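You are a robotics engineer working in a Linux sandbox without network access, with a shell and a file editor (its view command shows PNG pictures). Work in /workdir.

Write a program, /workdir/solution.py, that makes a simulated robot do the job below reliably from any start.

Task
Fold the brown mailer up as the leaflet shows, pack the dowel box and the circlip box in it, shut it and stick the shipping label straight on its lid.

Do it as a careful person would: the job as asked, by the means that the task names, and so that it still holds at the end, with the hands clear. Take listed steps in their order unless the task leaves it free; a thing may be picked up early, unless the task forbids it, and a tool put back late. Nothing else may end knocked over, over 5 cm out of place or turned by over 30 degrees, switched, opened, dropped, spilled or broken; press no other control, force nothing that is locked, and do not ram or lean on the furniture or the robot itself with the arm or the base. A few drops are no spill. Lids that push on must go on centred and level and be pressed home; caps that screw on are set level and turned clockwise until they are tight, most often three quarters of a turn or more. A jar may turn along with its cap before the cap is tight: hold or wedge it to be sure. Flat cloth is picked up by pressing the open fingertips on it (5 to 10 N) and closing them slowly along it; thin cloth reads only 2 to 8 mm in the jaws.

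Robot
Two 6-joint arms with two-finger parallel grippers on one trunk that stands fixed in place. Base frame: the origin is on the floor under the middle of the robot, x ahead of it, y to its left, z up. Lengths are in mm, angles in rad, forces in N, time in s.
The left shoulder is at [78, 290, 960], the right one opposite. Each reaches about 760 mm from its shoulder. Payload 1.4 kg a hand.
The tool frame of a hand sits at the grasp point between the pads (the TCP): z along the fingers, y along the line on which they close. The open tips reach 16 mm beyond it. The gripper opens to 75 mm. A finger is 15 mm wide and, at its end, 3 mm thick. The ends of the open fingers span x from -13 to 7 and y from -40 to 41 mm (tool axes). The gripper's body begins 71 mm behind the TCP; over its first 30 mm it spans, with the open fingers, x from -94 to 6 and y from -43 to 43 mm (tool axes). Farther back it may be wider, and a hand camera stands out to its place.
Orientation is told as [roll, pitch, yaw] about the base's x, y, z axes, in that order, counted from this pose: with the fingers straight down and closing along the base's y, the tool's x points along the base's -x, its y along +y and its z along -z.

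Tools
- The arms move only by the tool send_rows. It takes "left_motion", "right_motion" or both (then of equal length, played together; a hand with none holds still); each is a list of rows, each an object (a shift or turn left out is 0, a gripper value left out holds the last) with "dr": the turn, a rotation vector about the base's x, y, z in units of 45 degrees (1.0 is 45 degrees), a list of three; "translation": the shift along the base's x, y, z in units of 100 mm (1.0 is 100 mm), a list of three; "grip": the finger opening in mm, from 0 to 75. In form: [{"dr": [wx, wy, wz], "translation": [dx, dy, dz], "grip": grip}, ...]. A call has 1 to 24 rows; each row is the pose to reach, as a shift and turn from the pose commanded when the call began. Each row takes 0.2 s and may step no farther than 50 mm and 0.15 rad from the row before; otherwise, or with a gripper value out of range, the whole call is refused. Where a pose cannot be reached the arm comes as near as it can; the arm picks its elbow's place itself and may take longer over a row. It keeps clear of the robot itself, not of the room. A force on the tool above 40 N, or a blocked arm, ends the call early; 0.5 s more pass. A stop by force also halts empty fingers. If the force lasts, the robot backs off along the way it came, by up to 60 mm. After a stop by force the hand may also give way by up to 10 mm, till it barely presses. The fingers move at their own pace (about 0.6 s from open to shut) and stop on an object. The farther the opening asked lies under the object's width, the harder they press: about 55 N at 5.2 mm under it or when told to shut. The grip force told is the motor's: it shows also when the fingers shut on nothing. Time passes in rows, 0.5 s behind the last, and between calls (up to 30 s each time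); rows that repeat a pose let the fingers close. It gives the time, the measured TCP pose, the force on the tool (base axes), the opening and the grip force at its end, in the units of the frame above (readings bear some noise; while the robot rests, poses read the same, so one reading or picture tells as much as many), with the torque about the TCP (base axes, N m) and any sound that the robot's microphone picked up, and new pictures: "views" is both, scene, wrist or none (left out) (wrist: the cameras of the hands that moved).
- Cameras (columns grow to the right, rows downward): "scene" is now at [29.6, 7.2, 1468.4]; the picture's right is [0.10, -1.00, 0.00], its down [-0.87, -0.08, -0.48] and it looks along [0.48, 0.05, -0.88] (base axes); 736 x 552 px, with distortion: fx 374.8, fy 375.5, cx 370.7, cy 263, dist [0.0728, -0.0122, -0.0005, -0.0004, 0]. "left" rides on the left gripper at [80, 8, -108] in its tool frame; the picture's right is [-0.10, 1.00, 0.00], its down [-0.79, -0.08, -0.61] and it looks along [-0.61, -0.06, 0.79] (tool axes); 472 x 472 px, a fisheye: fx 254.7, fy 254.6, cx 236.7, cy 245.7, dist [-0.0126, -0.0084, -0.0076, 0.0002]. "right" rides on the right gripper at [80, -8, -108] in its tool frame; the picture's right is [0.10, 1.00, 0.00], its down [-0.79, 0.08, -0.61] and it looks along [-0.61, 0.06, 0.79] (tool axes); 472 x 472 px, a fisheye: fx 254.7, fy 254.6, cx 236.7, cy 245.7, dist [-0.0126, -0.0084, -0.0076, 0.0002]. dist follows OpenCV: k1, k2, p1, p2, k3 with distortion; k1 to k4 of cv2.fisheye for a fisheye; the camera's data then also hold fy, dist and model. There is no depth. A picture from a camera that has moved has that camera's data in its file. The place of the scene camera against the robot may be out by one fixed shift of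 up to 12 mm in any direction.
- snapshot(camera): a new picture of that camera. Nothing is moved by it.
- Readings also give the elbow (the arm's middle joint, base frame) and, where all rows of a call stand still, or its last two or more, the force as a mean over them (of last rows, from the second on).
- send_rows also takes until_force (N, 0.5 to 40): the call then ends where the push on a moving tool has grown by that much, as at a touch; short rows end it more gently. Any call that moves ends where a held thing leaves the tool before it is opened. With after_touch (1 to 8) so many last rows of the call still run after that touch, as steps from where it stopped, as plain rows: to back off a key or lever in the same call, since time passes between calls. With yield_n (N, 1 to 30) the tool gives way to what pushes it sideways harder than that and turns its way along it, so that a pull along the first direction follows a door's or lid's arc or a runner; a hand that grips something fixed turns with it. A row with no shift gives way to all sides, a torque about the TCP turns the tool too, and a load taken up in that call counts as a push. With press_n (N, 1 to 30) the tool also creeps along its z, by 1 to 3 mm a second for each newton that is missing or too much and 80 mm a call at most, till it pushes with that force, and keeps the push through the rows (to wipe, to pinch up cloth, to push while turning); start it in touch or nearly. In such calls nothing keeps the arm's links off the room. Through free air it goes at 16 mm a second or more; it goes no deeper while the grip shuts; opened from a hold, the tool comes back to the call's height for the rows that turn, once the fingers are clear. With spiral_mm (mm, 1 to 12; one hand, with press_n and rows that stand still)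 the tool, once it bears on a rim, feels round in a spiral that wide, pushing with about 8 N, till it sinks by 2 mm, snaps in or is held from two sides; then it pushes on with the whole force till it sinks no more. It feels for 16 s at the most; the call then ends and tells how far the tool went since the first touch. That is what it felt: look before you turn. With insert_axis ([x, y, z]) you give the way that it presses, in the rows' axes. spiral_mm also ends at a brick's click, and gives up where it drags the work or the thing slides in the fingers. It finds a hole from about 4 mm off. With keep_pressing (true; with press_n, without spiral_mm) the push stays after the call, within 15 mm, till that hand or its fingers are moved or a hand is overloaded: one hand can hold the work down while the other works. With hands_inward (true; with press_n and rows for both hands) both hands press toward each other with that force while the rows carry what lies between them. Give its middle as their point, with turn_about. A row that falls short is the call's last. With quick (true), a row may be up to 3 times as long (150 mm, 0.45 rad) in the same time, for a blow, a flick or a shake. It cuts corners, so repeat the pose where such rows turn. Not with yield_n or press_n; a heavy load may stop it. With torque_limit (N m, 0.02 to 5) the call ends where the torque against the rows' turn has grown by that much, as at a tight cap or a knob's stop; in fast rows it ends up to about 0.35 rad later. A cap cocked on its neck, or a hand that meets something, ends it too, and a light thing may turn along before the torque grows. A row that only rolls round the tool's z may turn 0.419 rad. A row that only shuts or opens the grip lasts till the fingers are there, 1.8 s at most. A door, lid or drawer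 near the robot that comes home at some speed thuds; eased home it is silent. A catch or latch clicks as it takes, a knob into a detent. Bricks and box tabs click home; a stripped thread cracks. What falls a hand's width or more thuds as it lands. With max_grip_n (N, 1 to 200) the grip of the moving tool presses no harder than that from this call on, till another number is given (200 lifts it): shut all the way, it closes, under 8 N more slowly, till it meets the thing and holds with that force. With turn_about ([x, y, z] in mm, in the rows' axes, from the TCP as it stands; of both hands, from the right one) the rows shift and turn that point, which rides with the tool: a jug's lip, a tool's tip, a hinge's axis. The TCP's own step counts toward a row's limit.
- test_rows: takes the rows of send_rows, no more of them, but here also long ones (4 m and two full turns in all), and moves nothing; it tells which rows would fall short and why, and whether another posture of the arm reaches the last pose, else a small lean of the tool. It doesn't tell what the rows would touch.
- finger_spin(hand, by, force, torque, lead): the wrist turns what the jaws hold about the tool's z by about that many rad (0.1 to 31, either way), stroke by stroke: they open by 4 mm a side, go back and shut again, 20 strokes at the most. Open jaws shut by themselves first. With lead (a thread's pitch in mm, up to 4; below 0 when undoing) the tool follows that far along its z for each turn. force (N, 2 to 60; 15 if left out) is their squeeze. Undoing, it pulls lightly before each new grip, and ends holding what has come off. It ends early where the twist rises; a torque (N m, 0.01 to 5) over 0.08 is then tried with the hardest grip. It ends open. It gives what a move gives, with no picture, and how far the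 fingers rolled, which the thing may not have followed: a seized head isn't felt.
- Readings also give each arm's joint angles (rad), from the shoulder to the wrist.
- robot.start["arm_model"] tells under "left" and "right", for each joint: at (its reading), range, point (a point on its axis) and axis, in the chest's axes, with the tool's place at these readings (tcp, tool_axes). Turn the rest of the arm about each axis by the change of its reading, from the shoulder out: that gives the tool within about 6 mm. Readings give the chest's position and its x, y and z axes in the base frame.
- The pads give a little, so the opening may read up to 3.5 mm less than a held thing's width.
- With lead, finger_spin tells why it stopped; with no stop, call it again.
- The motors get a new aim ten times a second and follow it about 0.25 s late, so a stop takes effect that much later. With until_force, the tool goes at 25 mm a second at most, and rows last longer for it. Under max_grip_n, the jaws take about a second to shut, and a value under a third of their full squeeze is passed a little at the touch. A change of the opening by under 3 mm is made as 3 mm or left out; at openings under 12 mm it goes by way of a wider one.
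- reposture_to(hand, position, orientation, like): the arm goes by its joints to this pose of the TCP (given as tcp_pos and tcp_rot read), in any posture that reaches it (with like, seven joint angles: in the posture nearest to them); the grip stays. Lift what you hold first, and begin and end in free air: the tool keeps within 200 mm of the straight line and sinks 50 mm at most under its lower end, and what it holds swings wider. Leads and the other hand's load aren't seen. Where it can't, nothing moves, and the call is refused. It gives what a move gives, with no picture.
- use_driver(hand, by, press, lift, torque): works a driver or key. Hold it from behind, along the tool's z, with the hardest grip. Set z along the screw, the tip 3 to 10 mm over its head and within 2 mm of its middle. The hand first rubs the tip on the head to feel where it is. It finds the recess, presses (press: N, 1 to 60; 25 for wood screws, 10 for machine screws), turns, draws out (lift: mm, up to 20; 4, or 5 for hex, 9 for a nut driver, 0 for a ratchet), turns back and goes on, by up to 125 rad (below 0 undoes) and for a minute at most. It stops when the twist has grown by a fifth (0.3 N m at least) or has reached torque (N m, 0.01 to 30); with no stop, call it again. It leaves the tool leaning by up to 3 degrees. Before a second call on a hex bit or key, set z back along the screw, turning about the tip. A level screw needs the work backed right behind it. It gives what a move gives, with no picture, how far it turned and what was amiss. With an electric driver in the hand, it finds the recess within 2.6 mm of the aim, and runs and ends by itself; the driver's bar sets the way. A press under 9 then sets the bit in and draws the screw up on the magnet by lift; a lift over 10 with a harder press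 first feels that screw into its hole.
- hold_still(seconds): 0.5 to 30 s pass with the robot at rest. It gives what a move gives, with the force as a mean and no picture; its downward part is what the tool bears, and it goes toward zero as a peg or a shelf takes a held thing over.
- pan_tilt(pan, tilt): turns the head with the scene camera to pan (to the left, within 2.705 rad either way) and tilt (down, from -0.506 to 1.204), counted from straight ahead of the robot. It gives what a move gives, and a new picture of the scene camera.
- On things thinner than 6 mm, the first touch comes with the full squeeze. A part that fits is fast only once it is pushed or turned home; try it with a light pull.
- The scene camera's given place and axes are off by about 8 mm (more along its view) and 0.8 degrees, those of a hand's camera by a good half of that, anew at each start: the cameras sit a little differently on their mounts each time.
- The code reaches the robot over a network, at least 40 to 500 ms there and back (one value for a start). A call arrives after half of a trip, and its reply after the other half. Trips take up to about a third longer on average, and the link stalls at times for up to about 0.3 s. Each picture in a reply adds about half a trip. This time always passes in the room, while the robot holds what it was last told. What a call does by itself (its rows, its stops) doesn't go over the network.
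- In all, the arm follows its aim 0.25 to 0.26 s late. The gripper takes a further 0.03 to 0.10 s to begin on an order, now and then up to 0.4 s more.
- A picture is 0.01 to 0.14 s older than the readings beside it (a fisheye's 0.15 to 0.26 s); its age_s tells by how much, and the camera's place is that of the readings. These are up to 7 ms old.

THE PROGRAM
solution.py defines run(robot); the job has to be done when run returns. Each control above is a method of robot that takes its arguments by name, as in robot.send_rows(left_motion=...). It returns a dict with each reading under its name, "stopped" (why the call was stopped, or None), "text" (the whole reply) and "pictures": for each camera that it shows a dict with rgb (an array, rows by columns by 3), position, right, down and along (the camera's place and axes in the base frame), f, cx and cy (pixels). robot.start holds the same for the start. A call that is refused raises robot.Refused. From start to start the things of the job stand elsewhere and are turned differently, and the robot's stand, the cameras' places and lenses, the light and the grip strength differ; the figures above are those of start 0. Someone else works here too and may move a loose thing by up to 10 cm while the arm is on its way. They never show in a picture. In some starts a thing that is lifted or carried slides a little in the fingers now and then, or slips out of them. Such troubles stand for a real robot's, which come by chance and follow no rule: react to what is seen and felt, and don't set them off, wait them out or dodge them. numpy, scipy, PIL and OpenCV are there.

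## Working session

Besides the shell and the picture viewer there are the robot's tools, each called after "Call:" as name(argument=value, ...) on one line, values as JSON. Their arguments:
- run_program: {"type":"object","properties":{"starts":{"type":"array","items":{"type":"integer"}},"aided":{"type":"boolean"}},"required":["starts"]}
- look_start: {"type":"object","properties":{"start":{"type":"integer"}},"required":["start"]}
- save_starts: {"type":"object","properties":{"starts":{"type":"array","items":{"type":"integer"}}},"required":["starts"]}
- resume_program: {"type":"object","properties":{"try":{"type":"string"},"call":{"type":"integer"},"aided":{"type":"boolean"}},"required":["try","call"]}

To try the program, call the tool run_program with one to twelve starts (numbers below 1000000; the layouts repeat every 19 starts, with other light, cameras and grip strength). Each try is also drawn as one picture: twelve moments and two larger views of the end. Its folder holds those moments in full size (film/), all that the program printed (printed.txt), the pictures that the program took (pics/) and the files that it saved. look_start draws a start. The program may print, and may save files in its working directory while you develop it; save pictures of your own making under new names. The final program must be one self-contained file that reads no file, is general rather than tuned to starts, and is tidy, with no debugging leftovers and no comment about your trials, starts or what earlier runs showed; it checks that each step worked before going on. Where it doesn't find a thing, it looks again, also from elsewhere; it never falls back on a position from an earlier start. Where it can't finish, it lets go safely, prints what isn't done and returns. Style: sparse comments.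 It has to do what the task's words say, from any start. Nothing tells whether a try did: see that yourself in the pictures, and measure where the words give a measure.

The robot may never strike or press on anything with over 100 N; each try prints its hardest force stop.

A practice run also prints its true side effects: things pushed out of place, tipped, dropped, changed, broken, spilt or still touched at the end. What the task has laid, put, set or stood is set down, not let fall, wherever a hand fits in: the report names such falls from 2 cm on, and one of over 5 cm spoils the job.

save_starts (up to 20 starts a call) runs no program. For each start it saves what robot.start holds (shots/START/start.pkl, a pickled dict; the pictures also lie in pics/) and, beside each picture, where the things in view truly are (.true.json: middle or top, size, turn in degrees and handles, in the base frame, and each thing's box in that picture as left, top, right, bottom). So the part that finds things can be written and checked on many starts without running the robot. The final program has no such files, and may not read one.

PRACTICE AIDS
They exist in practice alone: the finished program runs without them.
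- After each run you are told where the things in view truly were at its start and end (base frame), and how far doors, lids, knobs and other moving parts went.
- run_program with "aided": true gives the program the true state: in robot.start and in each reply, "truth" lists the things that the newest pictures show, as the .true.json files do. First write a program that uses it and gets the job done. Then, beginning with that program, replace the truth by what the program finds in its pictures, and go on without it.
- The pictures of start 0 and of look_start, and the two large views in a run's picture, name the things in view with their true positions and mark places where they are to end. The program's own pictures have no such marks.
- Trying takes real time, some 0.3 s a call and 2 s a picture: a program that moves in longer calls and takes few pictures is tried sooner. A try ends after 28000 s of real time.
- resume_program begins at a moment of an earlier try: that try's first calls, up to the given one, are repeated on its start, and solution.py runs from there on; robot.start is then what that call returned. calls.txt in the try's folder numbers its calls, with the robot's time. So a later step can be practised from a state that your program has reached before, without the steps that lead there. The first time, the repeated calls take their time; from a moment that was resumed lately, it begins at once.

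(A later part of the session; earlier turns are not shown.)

```bash
cd /workdir; cat src/a_geometry.py src/b_arm.py src/c_mailer.py
```

```text
"""Folds a die-cut mailer, packs two boxes in it, shuts it and labels it.

Lengths are in mm, forces in N and angles in degrees (joint angles in rad).
The mailer's frame lies on the table under the middle of its floor, with X to
its right, Y toward its lid and Z up. Hand paths are written for the right hand
in that frame and mirrored for the left one.
"""
import re
from contextlib import suppress
from copy import copy
from itertools import permutations, product

import cv2
import numpy as np
from scipy.ndimage import map_coordinates
from scipy.optimize import least_squares
from scipy.spatial import cKDTree
from scipy.spatial.transform import Rotation

TABLE = 740.0
RIGHT, LEFT = 1, -1
SIDES = (RIGHT, LEFT)
UP = np.array([0, 0, 1.0])


class Unfinished(Exception):
    """A step that could not be completed."""


# ---------------------------------------------------------------- geometry

def vec(*values):
    return np.array(values, float)


def sind(angle):
    return np.sin(np.radians(angle))


def cosd(angle):
    return np.cos(np.radians(angle))


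def wrapped(angle, period=360):
    return (angle + period / 2) % period - period / 2


def axis_turn(i, j, angle):
    R = np.zeros(np.shape(angle) + (3, 3))
    R[..., 3 - i - j, 3 - i - j] = 1
    R[..., i, i] = R[..., j, j] = cosd(angle)
    R[..., j, i] = sind(angle)
    R[..., i, j] = -R[..., j, i]
    return R


def rx(angle):
    return axis_turn(1, 2, angle)


def ry(angle):
    return axis_turn(2, 0, angle)


def rz(angle):
    return axis_turn(0, 1, angle)


def rotation(vector):
    return cv2.Rodrigues(np.array(vector, float))[0]


def rotvec(R):
    return Rotation.from_matrix(R).as_rotvec()


def frame(R=np.eye(3), p=(0, 0, 0)):
    T = np.zeros(np.shape(R)[:-2] + (4, 4))
    T[..., :3, :3] = R
    T[..., :3, 3] = p
    T[..., 3, 3] = 1
    return T


def shift(*p):
    return frame(p=p)


def nudge(error):
    return frame(rotation(error[3:]), error[:3])


def planar(place, z=TABLE):
    """Frame of a place (x, y, yaw), or of an array of places."""
    place = np.asarray(place, float)
    return frame(rz(place[..., 2]), place * [1, 1, 0] + [0, 0, z])


def inverse(T):
    return frame(T[:3, :3].T, -T[:3, :3].T @ T[:3, 3])


def apply(T, points):
    points = np.asarray(points, float)
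    if points.ndim == 1:
        return T[..., :3, :3] @ points + T[..., :3, 3]
    return points @ np.swapaxes(T[..., :3, :3], -1, -2) + T[..., None, :3, 3]


def difference(A, B):
    return np.r_[B[:3, 3] - A[:3, 3], rotvec(B[:3, :3] @ A[:3, :3].T)]


def blend(A, B, t):
    d = difference(A, B) * t
    return frame(rotation(d[3:]) @ A[:3, :3], A[:3, 3] + d[:3])


def along_outline(corners, spacing):
    corners = np.array(corners, float)
    return np.vstack([np.linspace(a, b, int(np.linalg.norm(b - a) / spacing) + 1, endpoint=False)
                      for a, b in zip(corners, np.roll(corners, -1, 0))])


def cuboid(xs, ys, zs):
    return np.array(list(product(xs, ys, zs)), float)


def cylinder(a, b, radius, rings=3):
    axis = vec(*b) - vec(*a)
    u, v = np.linalg.svd(axis[None])[2][1:]
    ring = [radius * (u * cosd(t) + v * sind(t)) for t in range(0, 360, 45)]
    return np.vstack([centre + ring for centre in np.linspace(a, b, rings)])


class Block:
    """A cuboid that stands on a plane; ink names the colour by which it shows."""

    folds = {}

    def __init__(self, place, size, plane=shift(0, 0, TABLE), ink=None):
        self.place, self.size, self.plane, self.ink = vec(*place), vec(*size), plane, ink

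    @property
    def frame(self):
        return self.plane @ planar(self.place, 0)

    def changed(self, folds=(), by=(0, 0, 0)):
        return Block(self.place + by, self.size, self.plane, self.ink)

    def distance(self, points):
        out = abs(apply(inverse(self.frame), points) - (0, 0, self.size[2] / 2)) - self.size / 2
        return np.linalg.norm(np.maximum(out, 0), axis=-1) + np.minimum(out.max(-1), 0)

    def outlines(self, layers=2):
        x, y, z = self.size
        corners = cuboid((-x / 2, x / 2), (-y / 2, y / 2), (0, z))
        faces = ((1, 3, 7, 5), (0, 1, 3, 2), (4, 5, 7, 6), (0, 1, 5, 4), (2, 3, 7, 6))
        return [apply(self.frame, along_outline(corners[list(face)], 4)) for face in faces[:5 if z else 1]]


# ---------------------------------------------------------------- the arms

DOWN = np.diag([-1.0, 1.0, -1.0])
LOWEST = vec(-2.5, -1.535, 0.35, -1.535, -1.535, -2.059)
HIGHEST = vec(2.5, 2.059, 3.054, 1.535, 1.535, 2.059)
STIFFNESS = vec(80, 80, 80, 12, 10, 10)           # N m / rad, of the joints' control
FLEX = vec(1.0, 1.0, 1.5, 13, 13, 13) * 1e-3      # rad / N m, unseen by the motors
MASSES = vec(1.2, 0.85, 0.4, 0.35, 0.55)
WRIST_TO_TCP = vec(44, 0, 166.3)
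CHEST_PLATE = Block((0, 0, 0), (320, 760, 16), shift(0, 0, 877))

FINGER = np.array([(7, 0, 16), (-13, 0, 13), (7, 3, 16), (-13, 3, 13), (6, 9, -9), (-33, 5, -9),
                   (6, 18, -30), (-63, 8, -30), (6, 0, -52), (6, 28, -52), (-40, 28, -52),
                   (-94, 0, -50), (-94, 12, -50), (6, 33, -71), (-44, 33, -71), (-94, 33, -71)], float)
HAND = [cuboid((6, -44, -94), (-43, 0, 43), (-71, -85)), cylinder((-44, 0, -85), (-44, 0, -195), 30),
        cuboid((0, 35, 70), (-6, 6), (-114, -126)), cuboid((70, 102), (-20, 20), (-100, -136))]
WRIST = [cylinder((30, 0, 0), (100, 0, 0), 33), cylinder((60, 0, 0), (60, 0, 74), 30),
         cylinder((0, -38, 74), (0, 38, 74), 36)]
FOREARM = cylinder((0, 0, 45), (245, 0, 60), 42, 6)
UPPER_ARM = cylinder((0, 0, 0), (0, 0, 290), 55, 4)

# Errors of an arm: shift of its base, joint offsets, shift and turn of its camera.
ARM_ERROR = np.repeat([4, 0.015, 0.045, 5, 0.008], 3)


class Arm:
    """Kinematics of one arm, with the errors found by calibration."""

    def __init__(self, side):
        self.side = side
        self.name = 'right' if side == RIGHT else 'left'
        self.base = vec(60, -300 * side, 960)
        self.error = np.zeros(len(ARM_ERROR))

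    def joints(self, reply):
        a, s = reply[self.name + '_joint angles'], self.side
        return vec(s * a[0], a[1], a[3], a[4], s * (np.pi / 2 - a[5]), -s * a[6])

    def read_pose(self, reply):
        turn = Rotation.from_euler('xyz', reply[self.name + '_tcp_rot']).as_matrix()
        return frame(turn @ DOWN, reply[self.name + '_tcp_pos'])

    def links(self, q):
        """Frames of the upper arm, forearm, wrist, hand's shaft and tool."""
        a = np.degrees(np.moveaxis(q, -1, 0))
        upper = frame(rz(a[0]), self.base) @ frame(ry(a[1]), (20, 0, 0))
        fore = upper @ frame(ry(a[2] - 90), (0, 0, 264))
        wrist = fore @ frame(ry(a[3] - 90), (245, 0, 60)) @ shift(0, 0, -74)
        shaft = wrist @ frame(rx(a[4]))
        return upper, fore, wrist, shaft, shaft @ frame(rz(a[5]) @ DOWN) @ shift(*WRIST_TO_TCP)

    def forward(self, q):
        return self.links(q)[-1]

    def axes(self, q):
        upper, fore, wrist, shaft, tool = self.links(q)
        points = [self.base, upper[:3, 3], fore[:3, 3], apply(wrist, (0, 0, 74)), wrist[:3, 3], wrist[:3, 3]]
        return np.array(points), np.array([(0, 0, 1), *[upper[:3, 1]] * 3, wrist[:3, 0], shaft[:3, 2]]), tool

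    def jacobian(self, q):
        points, axes, tool = self.axes(q)
        return np.vstack([np.cross(axes, tool[:3, 3] - points).T, axes.T])

    def solve(self, T):
        """Joint angles for a pose or an array of poses; out of reach, the elbow is overstretched."""
        R = T[..., :3, :3]
        w = T[..., :3, 3] - R @ WRIST_TO_TCP - self.base
        swing = np.arctan2(w[..., 1], w[..., 0])
        M = rz(-np.degrees(swing)) @ R @ DOWN
        pitch = np.arctan2(M[..., 0, 2], M[..., 2, 2])
        x = np.hypot(w[..., 0], w[..., 1]) - 20 + 74 * np.sin(pitch)
        z = w[..., 2] + 74 * np.cos(pitch)
        fore = np.hypot(245, 60)
        stretch = (x * x + z * z - 264 ** 2 - fore ** 2) / (2 * 264 * fore)
        bend = np.arccos(np.clip(stretch, -1, 1)) - 2 * np.clip(stretch - 1, 0, 0.5)
        shoulder = np.arctan2(x, z) - np.arctan2(fore * np.sin(bend), 264 + fore * np.cos(bend))
        elbow = bend + np.arctan2(60, 245)
        return np.stack([swing, shoulder, elbow, pitch + np.pi - shoulder - elbow,
                         np.arcsin(np.clip(-M[..., 1, 2], -1, 1)), np.arctan2(M[..., 1, 0], M[..., 1, 1])], -1)

    def sag(self, q):
        p, axes, tool = self.axes(q)
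        centres = np.array([(p[1] + p[2]) / 2, (p[2] + p[3]) / 2, (p[3] + p[4]) / 2, p[4],
                            apply(tool, (-40, 0, -100))])
        levers = np.array([MASSES[max(j - 1, 0):] @ (centres[max(j - 1, 0):] - p[j]) for j in range(6)])
        return FLEX * (np.cross(levers, (0, 0, -9.81e-3)) * axes).sum(1)

    def true_joints(self, q, error=None):
        error = self.error if error is None else error
        return q + error[3:9] + self.sag(q)

    def true_pose(self, q, error=None):
        error = self.error if error is None else error
        return shift(*error[:3]) @ self.forward(self.true_joints(q, error))

    def joints_for(self, T):
        """Readings at which the tool truly is at T, leaving out the sag."""
        return self.solve(shift(*-self.error[:3]) @ T) - self.error[3:9]

    def command(self, T, force=None, moment=None):
        """Pose to command so that the tool truly is at T and exerts that force and moment."""
        q = self.joints_for(T)
        q = q - self.sag(q)
        if force is not None:
            lead = self.jacobian(q).T @ np.r_[force, moment] / 1000 / STIFFNESS
            q = q + lead / max(1, abs(lead).max() / 0.225)
        return self.forward(np.clip(q, LOWEST + 0.02, HIGHEST - 0.02))

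    def solids(self, q, opening):
        """Convex point sets that cover the fingers, hand, wrist, forearm and upper arm."""
        upper, fore, wrist, _, tool = [shift(*self.error[:3]) @ T for T in self.links(q)]
        finger = FINGER + (0, opening / 2, 0)
        return ([apply(tool, part) for part in (finger, finger * (1, -1, 1), *HAND)]
                + [apply(wrist, part) for part in WRIST] + [apply(fore, FOREARM), apply(upper, UPPER_ARM)])


def joint_room(q):
    return np.degrees(np.minimum(q - LOWEST, HIGHEST - q).min(-1))


# ---------------------------------------------------------------- the mailer

def both_halves(half):
    return half + [(-x, y) for x, y in half[::-1] if x]


def cut_out():
    """Panels of the blank: name -> parent, point on the crease, its axis, outline."""
    panels = {
        'floor': (None, (0, 0), (1, 0), both_halves([(88, -54), (88, 54)])),
        'front': ('floor', (0, -54), (-1, 0),
                  both_halves([(0, -104.5), (7, -107.5), (10, -114.5), (85, -114.5), (85, -54)])),
        'back': ('floor', (0, 54), (1, 0), both_halves([(85, 54), (85, 115)])),
        'lid': ('back', (0, 115), (1, 0), both_halves([(78, 115), (78, 219.5)])),
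        'tuck': ('lid', (0, 219.5), (1, 0), both_halves([(74, 219.5), (74, 255), (68.5, 267.5), (56, 273)])),
    }
    ear = [(85, 57.5), (131, 57.5), (135, 61.5), (135, 98), (110, 112.5), (85, 113.5)]
    inner = [(156, 51), (215.5, 48.5), (215.5, 38), (218.5, 37), (218.5, 20), (215.5, 19)]
    flaps = {
        'outer': ('floor', [(88, -55.5), (149.5, -55.5), (149.5, 55.5), (88, 55.5)]),
        'top': ('outer', [(149.5, -51), (156, -51), (156, 51), (149.5, 51)]),
        'inner': ('top', inner + [(x, -y) for x, y in inner[::-1]]),
        'front ear': ('front', [(x, -y) for x, y in ear]),
        'back ear': ('back', ear),
        'wing': ('lid', [(78, 117.5), (90, 120.5), (100, 127), (115, 143), (129.5, 163), (129.5, 195), (78, 214)]),
    }
    for side, (name, (parent, outline)) in product(SIDES, flaps.items()):
        panels[name, side] = (parent if parent in panels else (parent, side), (outline[0][0] * side, 0),
                              (0, -side), [(x * side, y) for x, y in outline])
    return panels


PANELS = cut_out()
CARD = 3.0
RIMS = {name: along_outline([(x, y, 0) for x, y in panel[3]], 4) for name, panel in PANELS.items()}


class Mailer:
    """Where the mailer lies and how far each crease is folded."""

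    ink = 'card'

    def __init__(self, place, folds=()):
        self.place = vec(*place)
        self.folds = {**dict.fromkeys(PANELS, 0.0), **dict(folds)}

    @property
    def frame(self):
        return planar(self.place)

    def changed(self, folds=(), by=(0, 0, 0)):
        return Mailer(self.place + by, {**self.folds, **dict(folds)})

    def outlines(self, layers=2):
        """Outline of each panel in the room, at so many depths in the card."""
        frames, outlines = {None: self.frame}, []
        for name, (parent, point, axis, _) in PANELS.items():
            R, p = rotation(vec(*axis, 0) * np.radians(self.folds[name])), vec(*point, CARD / 2)
            frames[name] = frames[parent] @ frame(R, p - R @ p)
            outlines += [apply(frames[name], RIMS[name] + UP * depth) for depth in np.linspace(0, CARD, layers)]
        return outlines
```

```bash
cd /workdir; cat src/d_vision.py src/e_sight.py
```

```text
# ---------------------------------------------------------------- pictures

class View:
    """A picture, its camera's place, and which of its pixels the robot may hide."""

    def __init__(self, picture):
        self.lens = picture
        self.rgb = cv2.GaussianBlur(np.asarray(picture['rgb'], np.float32), (0, 0), 0.7)
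        u, _, v = np.linalg.svd(np.array([picture['right'], picture['down'], picture['along']], float).T)
        self.pose = frame(u @ v, picture['position'])
        self.free = np.ones(self.rgb.shape[:2], np.float32)

    def project(self, points, pose=None):
        x, y, z = np.moveaxis(apply(inverse(self.pose if pose is None else pose), points), -1, 0)
        k = self.lens['dist']
        if self.lens['model'] == 'fisheye':
            r = np.hypot(x, y) + 1e-9
            t = np.minimum(np.arctan2(r, z), 1.5)
            scale = t * np.polyval([*k[3::-1], 1], t * t) / r
            a, b = x * scale, y * scale
        else:
            a, b = x / np.maximum(z, 20), y / np.maximum(z, 20)
            r2 = np.minimum(a * a + b * b, 2.5)
            scale = np.polyval([k[4], k[1], k[0], 1], r2)
            a, b = (a * scale + 2 * k[2] * a * b + k[3] * (r2 + 2 * a * a),
                    b * scale + k[2] * (r2 + 2 * b * b) + 2 * k[3] * a * b)
        return np.stack([self.lens['f'] * a + self.lens['cx'], self.lens['fy'] * b + self.lens['cy']], -1)

    def hide(self, solids):
        hidden = np.zeros(self.free.shape, np.uint8)
        camera = inverse(self.pose)
        for points in solids:
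            points = np.vstack([points, (points + points.mean(0)) / 2, (points + np.roll(points, 1, 0)) / 2])
            points = points[apply(camera, points)[:, 2] > 25]
            if len(points) > 2:
                cv2.fillConvexPoly(hidden, cv2.convexHull(self.project(points).astype(np.int32)), 1)
        if self.lens['model'] == 'fisheye':
            rows, columns = np.indices(hidden.shape)
            hidden[np.hypot(columns - self.lens['cx'], rows - self.lens['cy']) > 1.04 * self.lens['f']] = 1
        self.free = 1.0 - cv2.dilate(hidden, np.ones((5, 5), np.uint8)).astype(np.float32)

    def tint(self):
        """Colour of the table top, and how much redder the card shows in this camera."""
        uv = self.project(cuboid(range(280, 600, 8), range(-280, 280, 8), [TABLE]))
        colours = np.stack([sample(cv2.blur(self.rgb[..., c], (5, 5)), uv) for c in range(3)], -1)
        colours = colours[(sample(self.free, uv) > 0.99) & (colours.min(1) > 35)]
        if len(colours) < 50:
            raise Unfinished('the table is not in view')
        redness = np.log((colours[:, 0] + 6) / (colours[:, 2] + 6))
        low, high = np.percentile(redness, (15, 92))
        return np.median(colours[abs(redness - low) < 0.04], 0), max(high - low, 0.2)

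    def balance(self, grey, redness):
        """Rates each pixel, from 0 to 1, as card, paper, green or blue print."""
        rgb = self.rgb * (grey.mean() / grey).astype(np.float32)
        red, green, blue = np.moveaxis(np.log(rgb + 6), -1, 0)
        self.light, self.redness = rgb.mean(-1), red - blue
        card = np.clip(2.5 * self.redness / redness - 0.75, 0, 1)
        self.colours = {'green': np.clip((green - np.maximum(red, blue - 0.03)) / 0.1 - 0.4, 0, 1),
                        'blue': np.clip(np.minimum(blue - red, 2 * (blue - green))
                                        * np.clip(self.light / grey.mean(), 0.6, 1.6) / 0.13 - 1.0, 0, 1)}
        white = max(np.percentile(self.light * (1 - card) * self.free, 99.8), 1.5 * grey.mean())
        paper = np.clip(3 * (self.light - grey.mean()) / (white - grey.mean()) - 1, 0, 1) * (1 - card)
        self.inks = {'card': card, 'paper': closed(paper, 7),
                     **{name: closed(np.clip(colour + paper, 0, 1), 5) for name, colour in self.colours.items()}}
        self.strengths = {**{name: 60 * ink for name, ink in self.inks.items()}, 'card': rgb[..., 0] - rgb[..., 2]}

    def from_above(self, image, xs, ys, z=TABLE):
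        uv = self.project(cuboid(xs, ys, [z]))
        return sample(image, uv).reshape(len(xs), len(ys)).astype(np.float32)


def sample(image, uv):
    return map_coordinates(image, [uv[..., 1], uv[..., 0]], order=1, cval=0)


def closed(image, size):
    return cv2.morphologyEx(image.astype(np.float32), cv2.MORPH_CLOSE, np.ones((size, size), np.uint8))


def silhouette(view, shape, zoom=1):
    mask = np.zeros(np.array(view.free.shape) * zoom, np.uint8)
    for outline in shape.outlines(4):
        uv = (view.project(outline) + 0.5) * zoom - 0.5
        cv2.fillPoly(mask, [np.round(uv * 8).astype(np.int32)], 1, shift=3)
    return mask


def likeness(view, shape):
    """Pixels of its ink less other pixels within a shape's outline."""
    return float((silhouette(view, shape) * view.free * (2 * view.inks[shape.ink] - 1)).sum())


def find_steps(image, uv, normals, reach, allowed):
    """Offsets along the normals at which the image steps down, and where it does."""
    width = max(1.5, reach / 6)
    stride = width / 3
    offsets = np.arange(-reach - width, reach + width + stride, stride)
    spots = uv[:, None] + normals[:, None] * offsets[None, :, None]
    profile = sample(image, spots)
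    inside, outside, offsets = spots[:, :-6], spots[:, 6:], offsets[3:-3]
    drop = np.maximum(profile[:, :-6] - profile[:, 6:], 0)
    merit = drop * allowed(inside, outside) / (1 + (offsets / reach) ** 2)
    best = merit.argmax(1)
    rows = np.arange(len(uv))
    weights = np.maximum(drop - 0.6 * drop[rows, best][:, None], 0)
    weights = weights * (abs(offsets - offsets[best][:, None]) <= 1.5 * width) + 1e-9
    return weights @ offsets / weights.sum(1), merit[rows, best] > 6


def seen_edges(view, shape, reach):
    """Which points lie on the shape's outline, their normals and the pixels at which they are seen."""
    outlines = [view.project(outline) for outline in shape.outlines()]
    uv = np.vstack(outlines)
    tangent = np.vstack([np.roll(outline, -1, 0) for outline in outlines]) - uv
    length = np.linalg.norm(tangent, axis=1)
    normal = tangent[:, ::-1] * (1, -1) / (length[:, None] + 1e-9)
    mask, ink = silhouette(view, shape, 3), view.inks[shape.ink]

    def covered(offset):
        return sample(mask, (uv + tangent / 2 + normal * offset + 0.5) * 3 - 0.5) > 0

    normal[covered(0.7)] *= -1
    index = np.flatnonzero(~covered(0.7) & ~covered(2) & ~covered(3.5) & covered(-0.7) & covered(-2.5)
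                           & (length > 0.5) & (sample(view.free, uv) > 0.99))

    def allowed(inside, outside):
        return ((sample(ink, inside) > 0.6) & (sample(ink, outside) < 0.75)
                & (sample(view.free, inside) > 0.99) & (sample(view.free, outside) > 0.99))

    middle, normal = (uv + tangent / 2)[index], normal[index]
    offset, found = find_steps(view.strengths[shape.ink], middle, normal, reach, allowed)
    return index[found], normal[found], (uv[index] + normal * offset[:, None])[found], len(index)


def fit_camera(view, mailer):
    """Camera's pose in the mailer's frame, its covariance, and the share of the outline that fits."""
    start = view.pose
    error = np.zeros(6)
    spread = vec(40, 40, 40, 0.15, 0.15, 0.15)
    scale = view.lens['f'] / np.linalg.norm(start[:3, 3] - mailer.frame[:3, 3])
    points = np.vstack(mailer.outlines())
    for reach in np.maximum(vec(45, 35, 25, 16, 10, 6, 4, 3) * scale, 2.5):
        index, normal, seen, count = seen_edges(view, mailer, reach)

        def misfit(e):
            off = ((view.project(points[index], start @ nudge(e)) - seen) * normal).sum(1)
            return np.r_[off, e / spread]

        fit = least_squares(misfit, error, loss='cauchy', f_scale=reach / 5, x_scale=spread, max_nfev=12)
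        error = fit.x
        view.pose = start @ nudge(error)
    pose, view.pose = view.pose, start
    share = (abs(fit.fun[:-6]) < 1.2).sum() / max(count, 150)
    return inverse(mailer.frame) @ pose, np.linalg.inv(fit.jac.T @ fit.jac) * 4, share


def fit_shape(views, shape, doubts=(), reach=14):
    """Refines the place and the folds in doubts (crease -> spread); also gives the share that fits."""
    doubts = dict(doubts)
    spread = np.r_[reach, reach, reach / 2, list(doubts.values())]
    start, error = shape, np.zeros(len(spread))

    def varied(e):
        return start.changed({name: start.folds[name] + d for name, d in zip(doubts, e[3:])}, e[:3])

    scales = [v.lens['f'] / np.linalg.norm(v.pose[:3, 3] - shape.frame[:3, 3]) for v in views]
    for span in np.geomspace(reach * 1.5, 4, 5):
        edges = [seen_edges(v, shape, max(span * k, 2.5)) for v, k in zip(views, scales)]

        def misfit(e):
            points = np.vstack(varied(e).outlines())
            off = [((v.project(points[index]) - seen) * normal).sum(1) / k
                   for v, k, (index, normal, seen, _) in zip(views, scales, edges)]
            return np.concatenate(off + [2 * e / spread])

        fit = least_squares(misfit, error, loss='cauchy', f_scale=span / 4, x_scale=spread, max_nfev=8)
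        error = fit.x
        shape = varied(error)
    return shape, (abs(fit.fun[:-len(spread)]) < 2.2).sum() / max(sum(e[3] for e in edges), 30)


def search(view, shape, turns, radius, cell=4):
    """The best match of a shape's outline near its place, and how good that is, from -1 to 1."""
    eye, centre = view.pose[:3, 3], shape.frame[:3, 3]
    shadows = [[eye + (p - eye) * ((eye[2] - centre[2]) / (eye[2] - p[:, 2:])) - centre
                for p in shape.changed(by=(0, 0, turn)).outlines(1)] for turn in turns]
    half = int(max(abs(np.vstack(shadow)).max() for shadow in shadows) / cell) + 5
    moves = np.arange(-(radius // cell), radius // cell + 1)
    steps = np.arange(moves[0] - half, moves[-1] + half + 1) * cell
    evidence = view.from_above((2 * view.inks[shape.ink] - 1) * view.free,
                               centre[0] + steps, centre[1] + steps, centre[2])
    best = (shape, -1)
    for turn, shadow in zip(turns, shadows):
        mask = np.zeros((2 * half + 1,) * 2, np.uint8)
        for outline in shadow:
            cv2.fillPoly(mask, [np.round(outline[:, 1::-1] / cell + half).astype(np.int32)], 1)
        template = 2.0 * mask - cv2.dilate(mask, np.ones((9, 9), np.uint8))
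        match = cv2.matchTemplate(evidence, template.astype(np.float32), cv2.TM_CCORR) / abs(template).sum()
        _, value, _, (j, i) = cv2.minMaxLoc(match)
        if value > best[1]:
            best = (shape.changed(by=(moves[i] * cell, moves[j] * cell, turn)), value)
    return best


def find_blank(view):
    blank, value = search(view, Mailer((420, 0, 0)), range(-180, 180, 4), 300, 5)
    return fit_shape([view], blank)[0] if value > 0.5 else None


def find_box(view, size, colour):
    xs, ys = np.arange(150, 850, 4), np.arange(-650, 650, 4)
    colours = cv2.blur(view.from_above(view.colours[colour] * view.free, xs, ys, TABLE + size[2]), (12, 12))
    for _ in range(5):
        _, amount, _, (j, i) = cv2.minMaxLoc(colours)
        box, value = search(view, Block((xs[i], ys[j], 0), size, ink=colour), range(-90, 90, 5), 36, 2)
        if amount > 0.25 and value > 0.6:
            return fit_shape([view], box, reach=6)[0]
        cv2.circle(colours, (j, i), 15, 0, -1)
    return None


def find_label(view, size, height):
    """The label on its feeder, with its Y pointing away from the robot."""
    start = Block((500, 0, 0), size, shift(0, 0, height), 'paper')
    label, value = search(view, start, range(-175, 0, 5), 540, 5)
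    label, share = fit_shape([view], label, reach=8)
    return label if value > 0.7 and share > 0.4 else None


def find_leaflet(view):
    """A block behind the straight foot of the largest white thing."""
    xs, ys = np.arange(400, 1000, 4), np.arange(-700, 700, 4)
    white = (view.from_above(view.inks['paper'] * view.free, xs, ys) > 0.5).astype(np.uint8)
    contours = cv2.findContours(white, cv2.RETR_EXTERNAL, cv2.CHAIN_APPROX_SIMPLE)[0]
    hulls = [hull for hull in map(cv2.convexHull, contours) if cv2.contourArea(hull) > 1500]
    if not hulls:
        return None
    j, i = cv2.approxPolyDP(max(hulls, key=cv2.contourArea), 3, True)[:, 0].T
    corners = np.c_[xs[i], ys[j]]
    a, b = min(zip(corners, np.roll(corners, 1, 0)), key=lambda e: e[0][0] + e[1][0] - abs(e[0][1] - e[1][1]))
    yaw = wrapped(np.degrees(np.arctan2(*(b - a)[::-1])) + 90, 180)
    return Block((*(a + b) / 2 + 75 * vec(cosd(yaw), sind(yaw)), yaw), (150, np.linalg.norm(b - a), 350))


def find_table(view, inside):
    """The table's front edge, or as near as it is seen, and its right edge, from a point on it."""
    xs, ys = np.arange(inside[0], 100, -4), np.arange(-280, 400, 8)
    light = np.log(view.from_above(view.light, xs, ys) + 6)
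    seen = view.from_above(view.free, xs, ys).mean(1) > 0.4
    ends = (abs(np.median(light[:-2] - light[2:], 1)) > 0.12) | ~seen[2:]
    front = xs[ends.argmax() + 1]
    xs, ys = np.arange(front + 30, front + 550, 8), np.arange(inside[1], -800, -4)
    redness = view.from_above(view.redness, xs, ys)
    return front, ys[np.percentile(redness[:, 4:] - redness[:, :-4], 35, 0).argmax() + 2]


# ---------------------------------------------------------------- calibration

SCENE_ERROR = vec(9, 9, 11, 0.012, 0.012, 0.012)
POSTURE_SCATTER = vec(0.7, 0.7, 0.7, 0.004, 0.004, 0.004)


class Sight:
    """Turns pictures into calibrated views, and learns the errors of arms and cameras from the flat blank."""

    def __init__(self, arms):
        self.arms = arms
        self.scene_error = np.zeros(6)
        self.tints = {}
        self.places = []
        self.sightings = []

    def camera_pose(self, arm, q, mount, error=None):
        if arm is None:
            return mount @ nudge(self.scene_error if error is None else error)
        error = arm.error if error is None else error
        return arm.true_pose(q, error) @ mount @ nudge(error[9:15])

    def view(self, reply, arm=None):
        name = arm.name if arm else 'scene'
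        view = View(reply['pictures'][name])
        view.mounting = ((arm, arm.joints(reply), inverse(arm.read_pose(reply)) @ view.pose) if arm
                         else (None, None, view.pose))
        view.pose = self.camera_pose(*view.mounting)
        solids = [cuboid((x, x + 80), (y, y + 95), (877, 893))
                  for x in (-80, 0, 80) for y in range(-380, 380, 95)]
        for other in self.arms:
            solids += other.solids(other.true_joints(other.joints(reply)), reply[other.name + '_finger_gap'])
        view.hide(solids)
        if name not in self.tints:
            self.tints[name] = view.tint()
        view.balance(*self.tints[name])
        return view

    def learn(self, views, blank):
        """Adds views of the blank at one place; gives the blank as then seen."""
        self.places.append(blank.place)
        for view in views:
            pose, covariance, share = fit_camera(view, blank)
            if share > 0.6:
                scatter = POSTURE_SCATTER * (1 if view.mounting[0] else 0.2)
                weight = np.linalg.inv(np.linalg.cholesky(covariance + np.diag(scatter ** 2)))
                self.sightings.append((view.mounting, len(self.places) - 1, pose, weight))
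        self.adjust()
        for view in views:
            view.pose = self.camera_pose(*view.mounting)
        return Mailer(self.places[-1])

    def adjust(self):
        spread = np.r_[SCENE_ERROR, ARM_ERROR, ARM_ERROR]
        cuts = np.cumsum([len(SCENE_ERROR), len(ARM_ERROR), len(ARM_ERROR)])

        def misfit(values):
            scene, *errors, places = np.split(values, cuts)
            parts = [values[:len(spread)] / spread]
            for mounting, place, pose, weight in self.sightings:
                error = errors[self.arms.index(mounting[0])] if mounting[0] else scene
                gap = inverse(self.camera_pose(*mounting, error)) @ planar(places.reshape(-1, 3)[place]) @ pose
                off = weight @ difference(np.eye(4), gap)
                parts.append(off / (1 + off @ off / 30) ** 0.25)
            return np.concatenate(parts)

        start = np.concatenate([self.scene_error, *[arm.error for arm in self.arms], *self.places])
        scale = np.r_[spread, [10, 10, 1] * len(self.places)]
        self.scene_error, *errors, places = np.split(least_squares(misfit, start, x_scale=scale, max_nfev=15).x, cuts)
        for arm, error in zip(self.arms, errors):
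            arm.error = error
        self.places = list(places.reshape(-1, 3))

    def count(self, arm):
        return sum(mounting[0] is arm for mounting, *_ in self.sightings)
```

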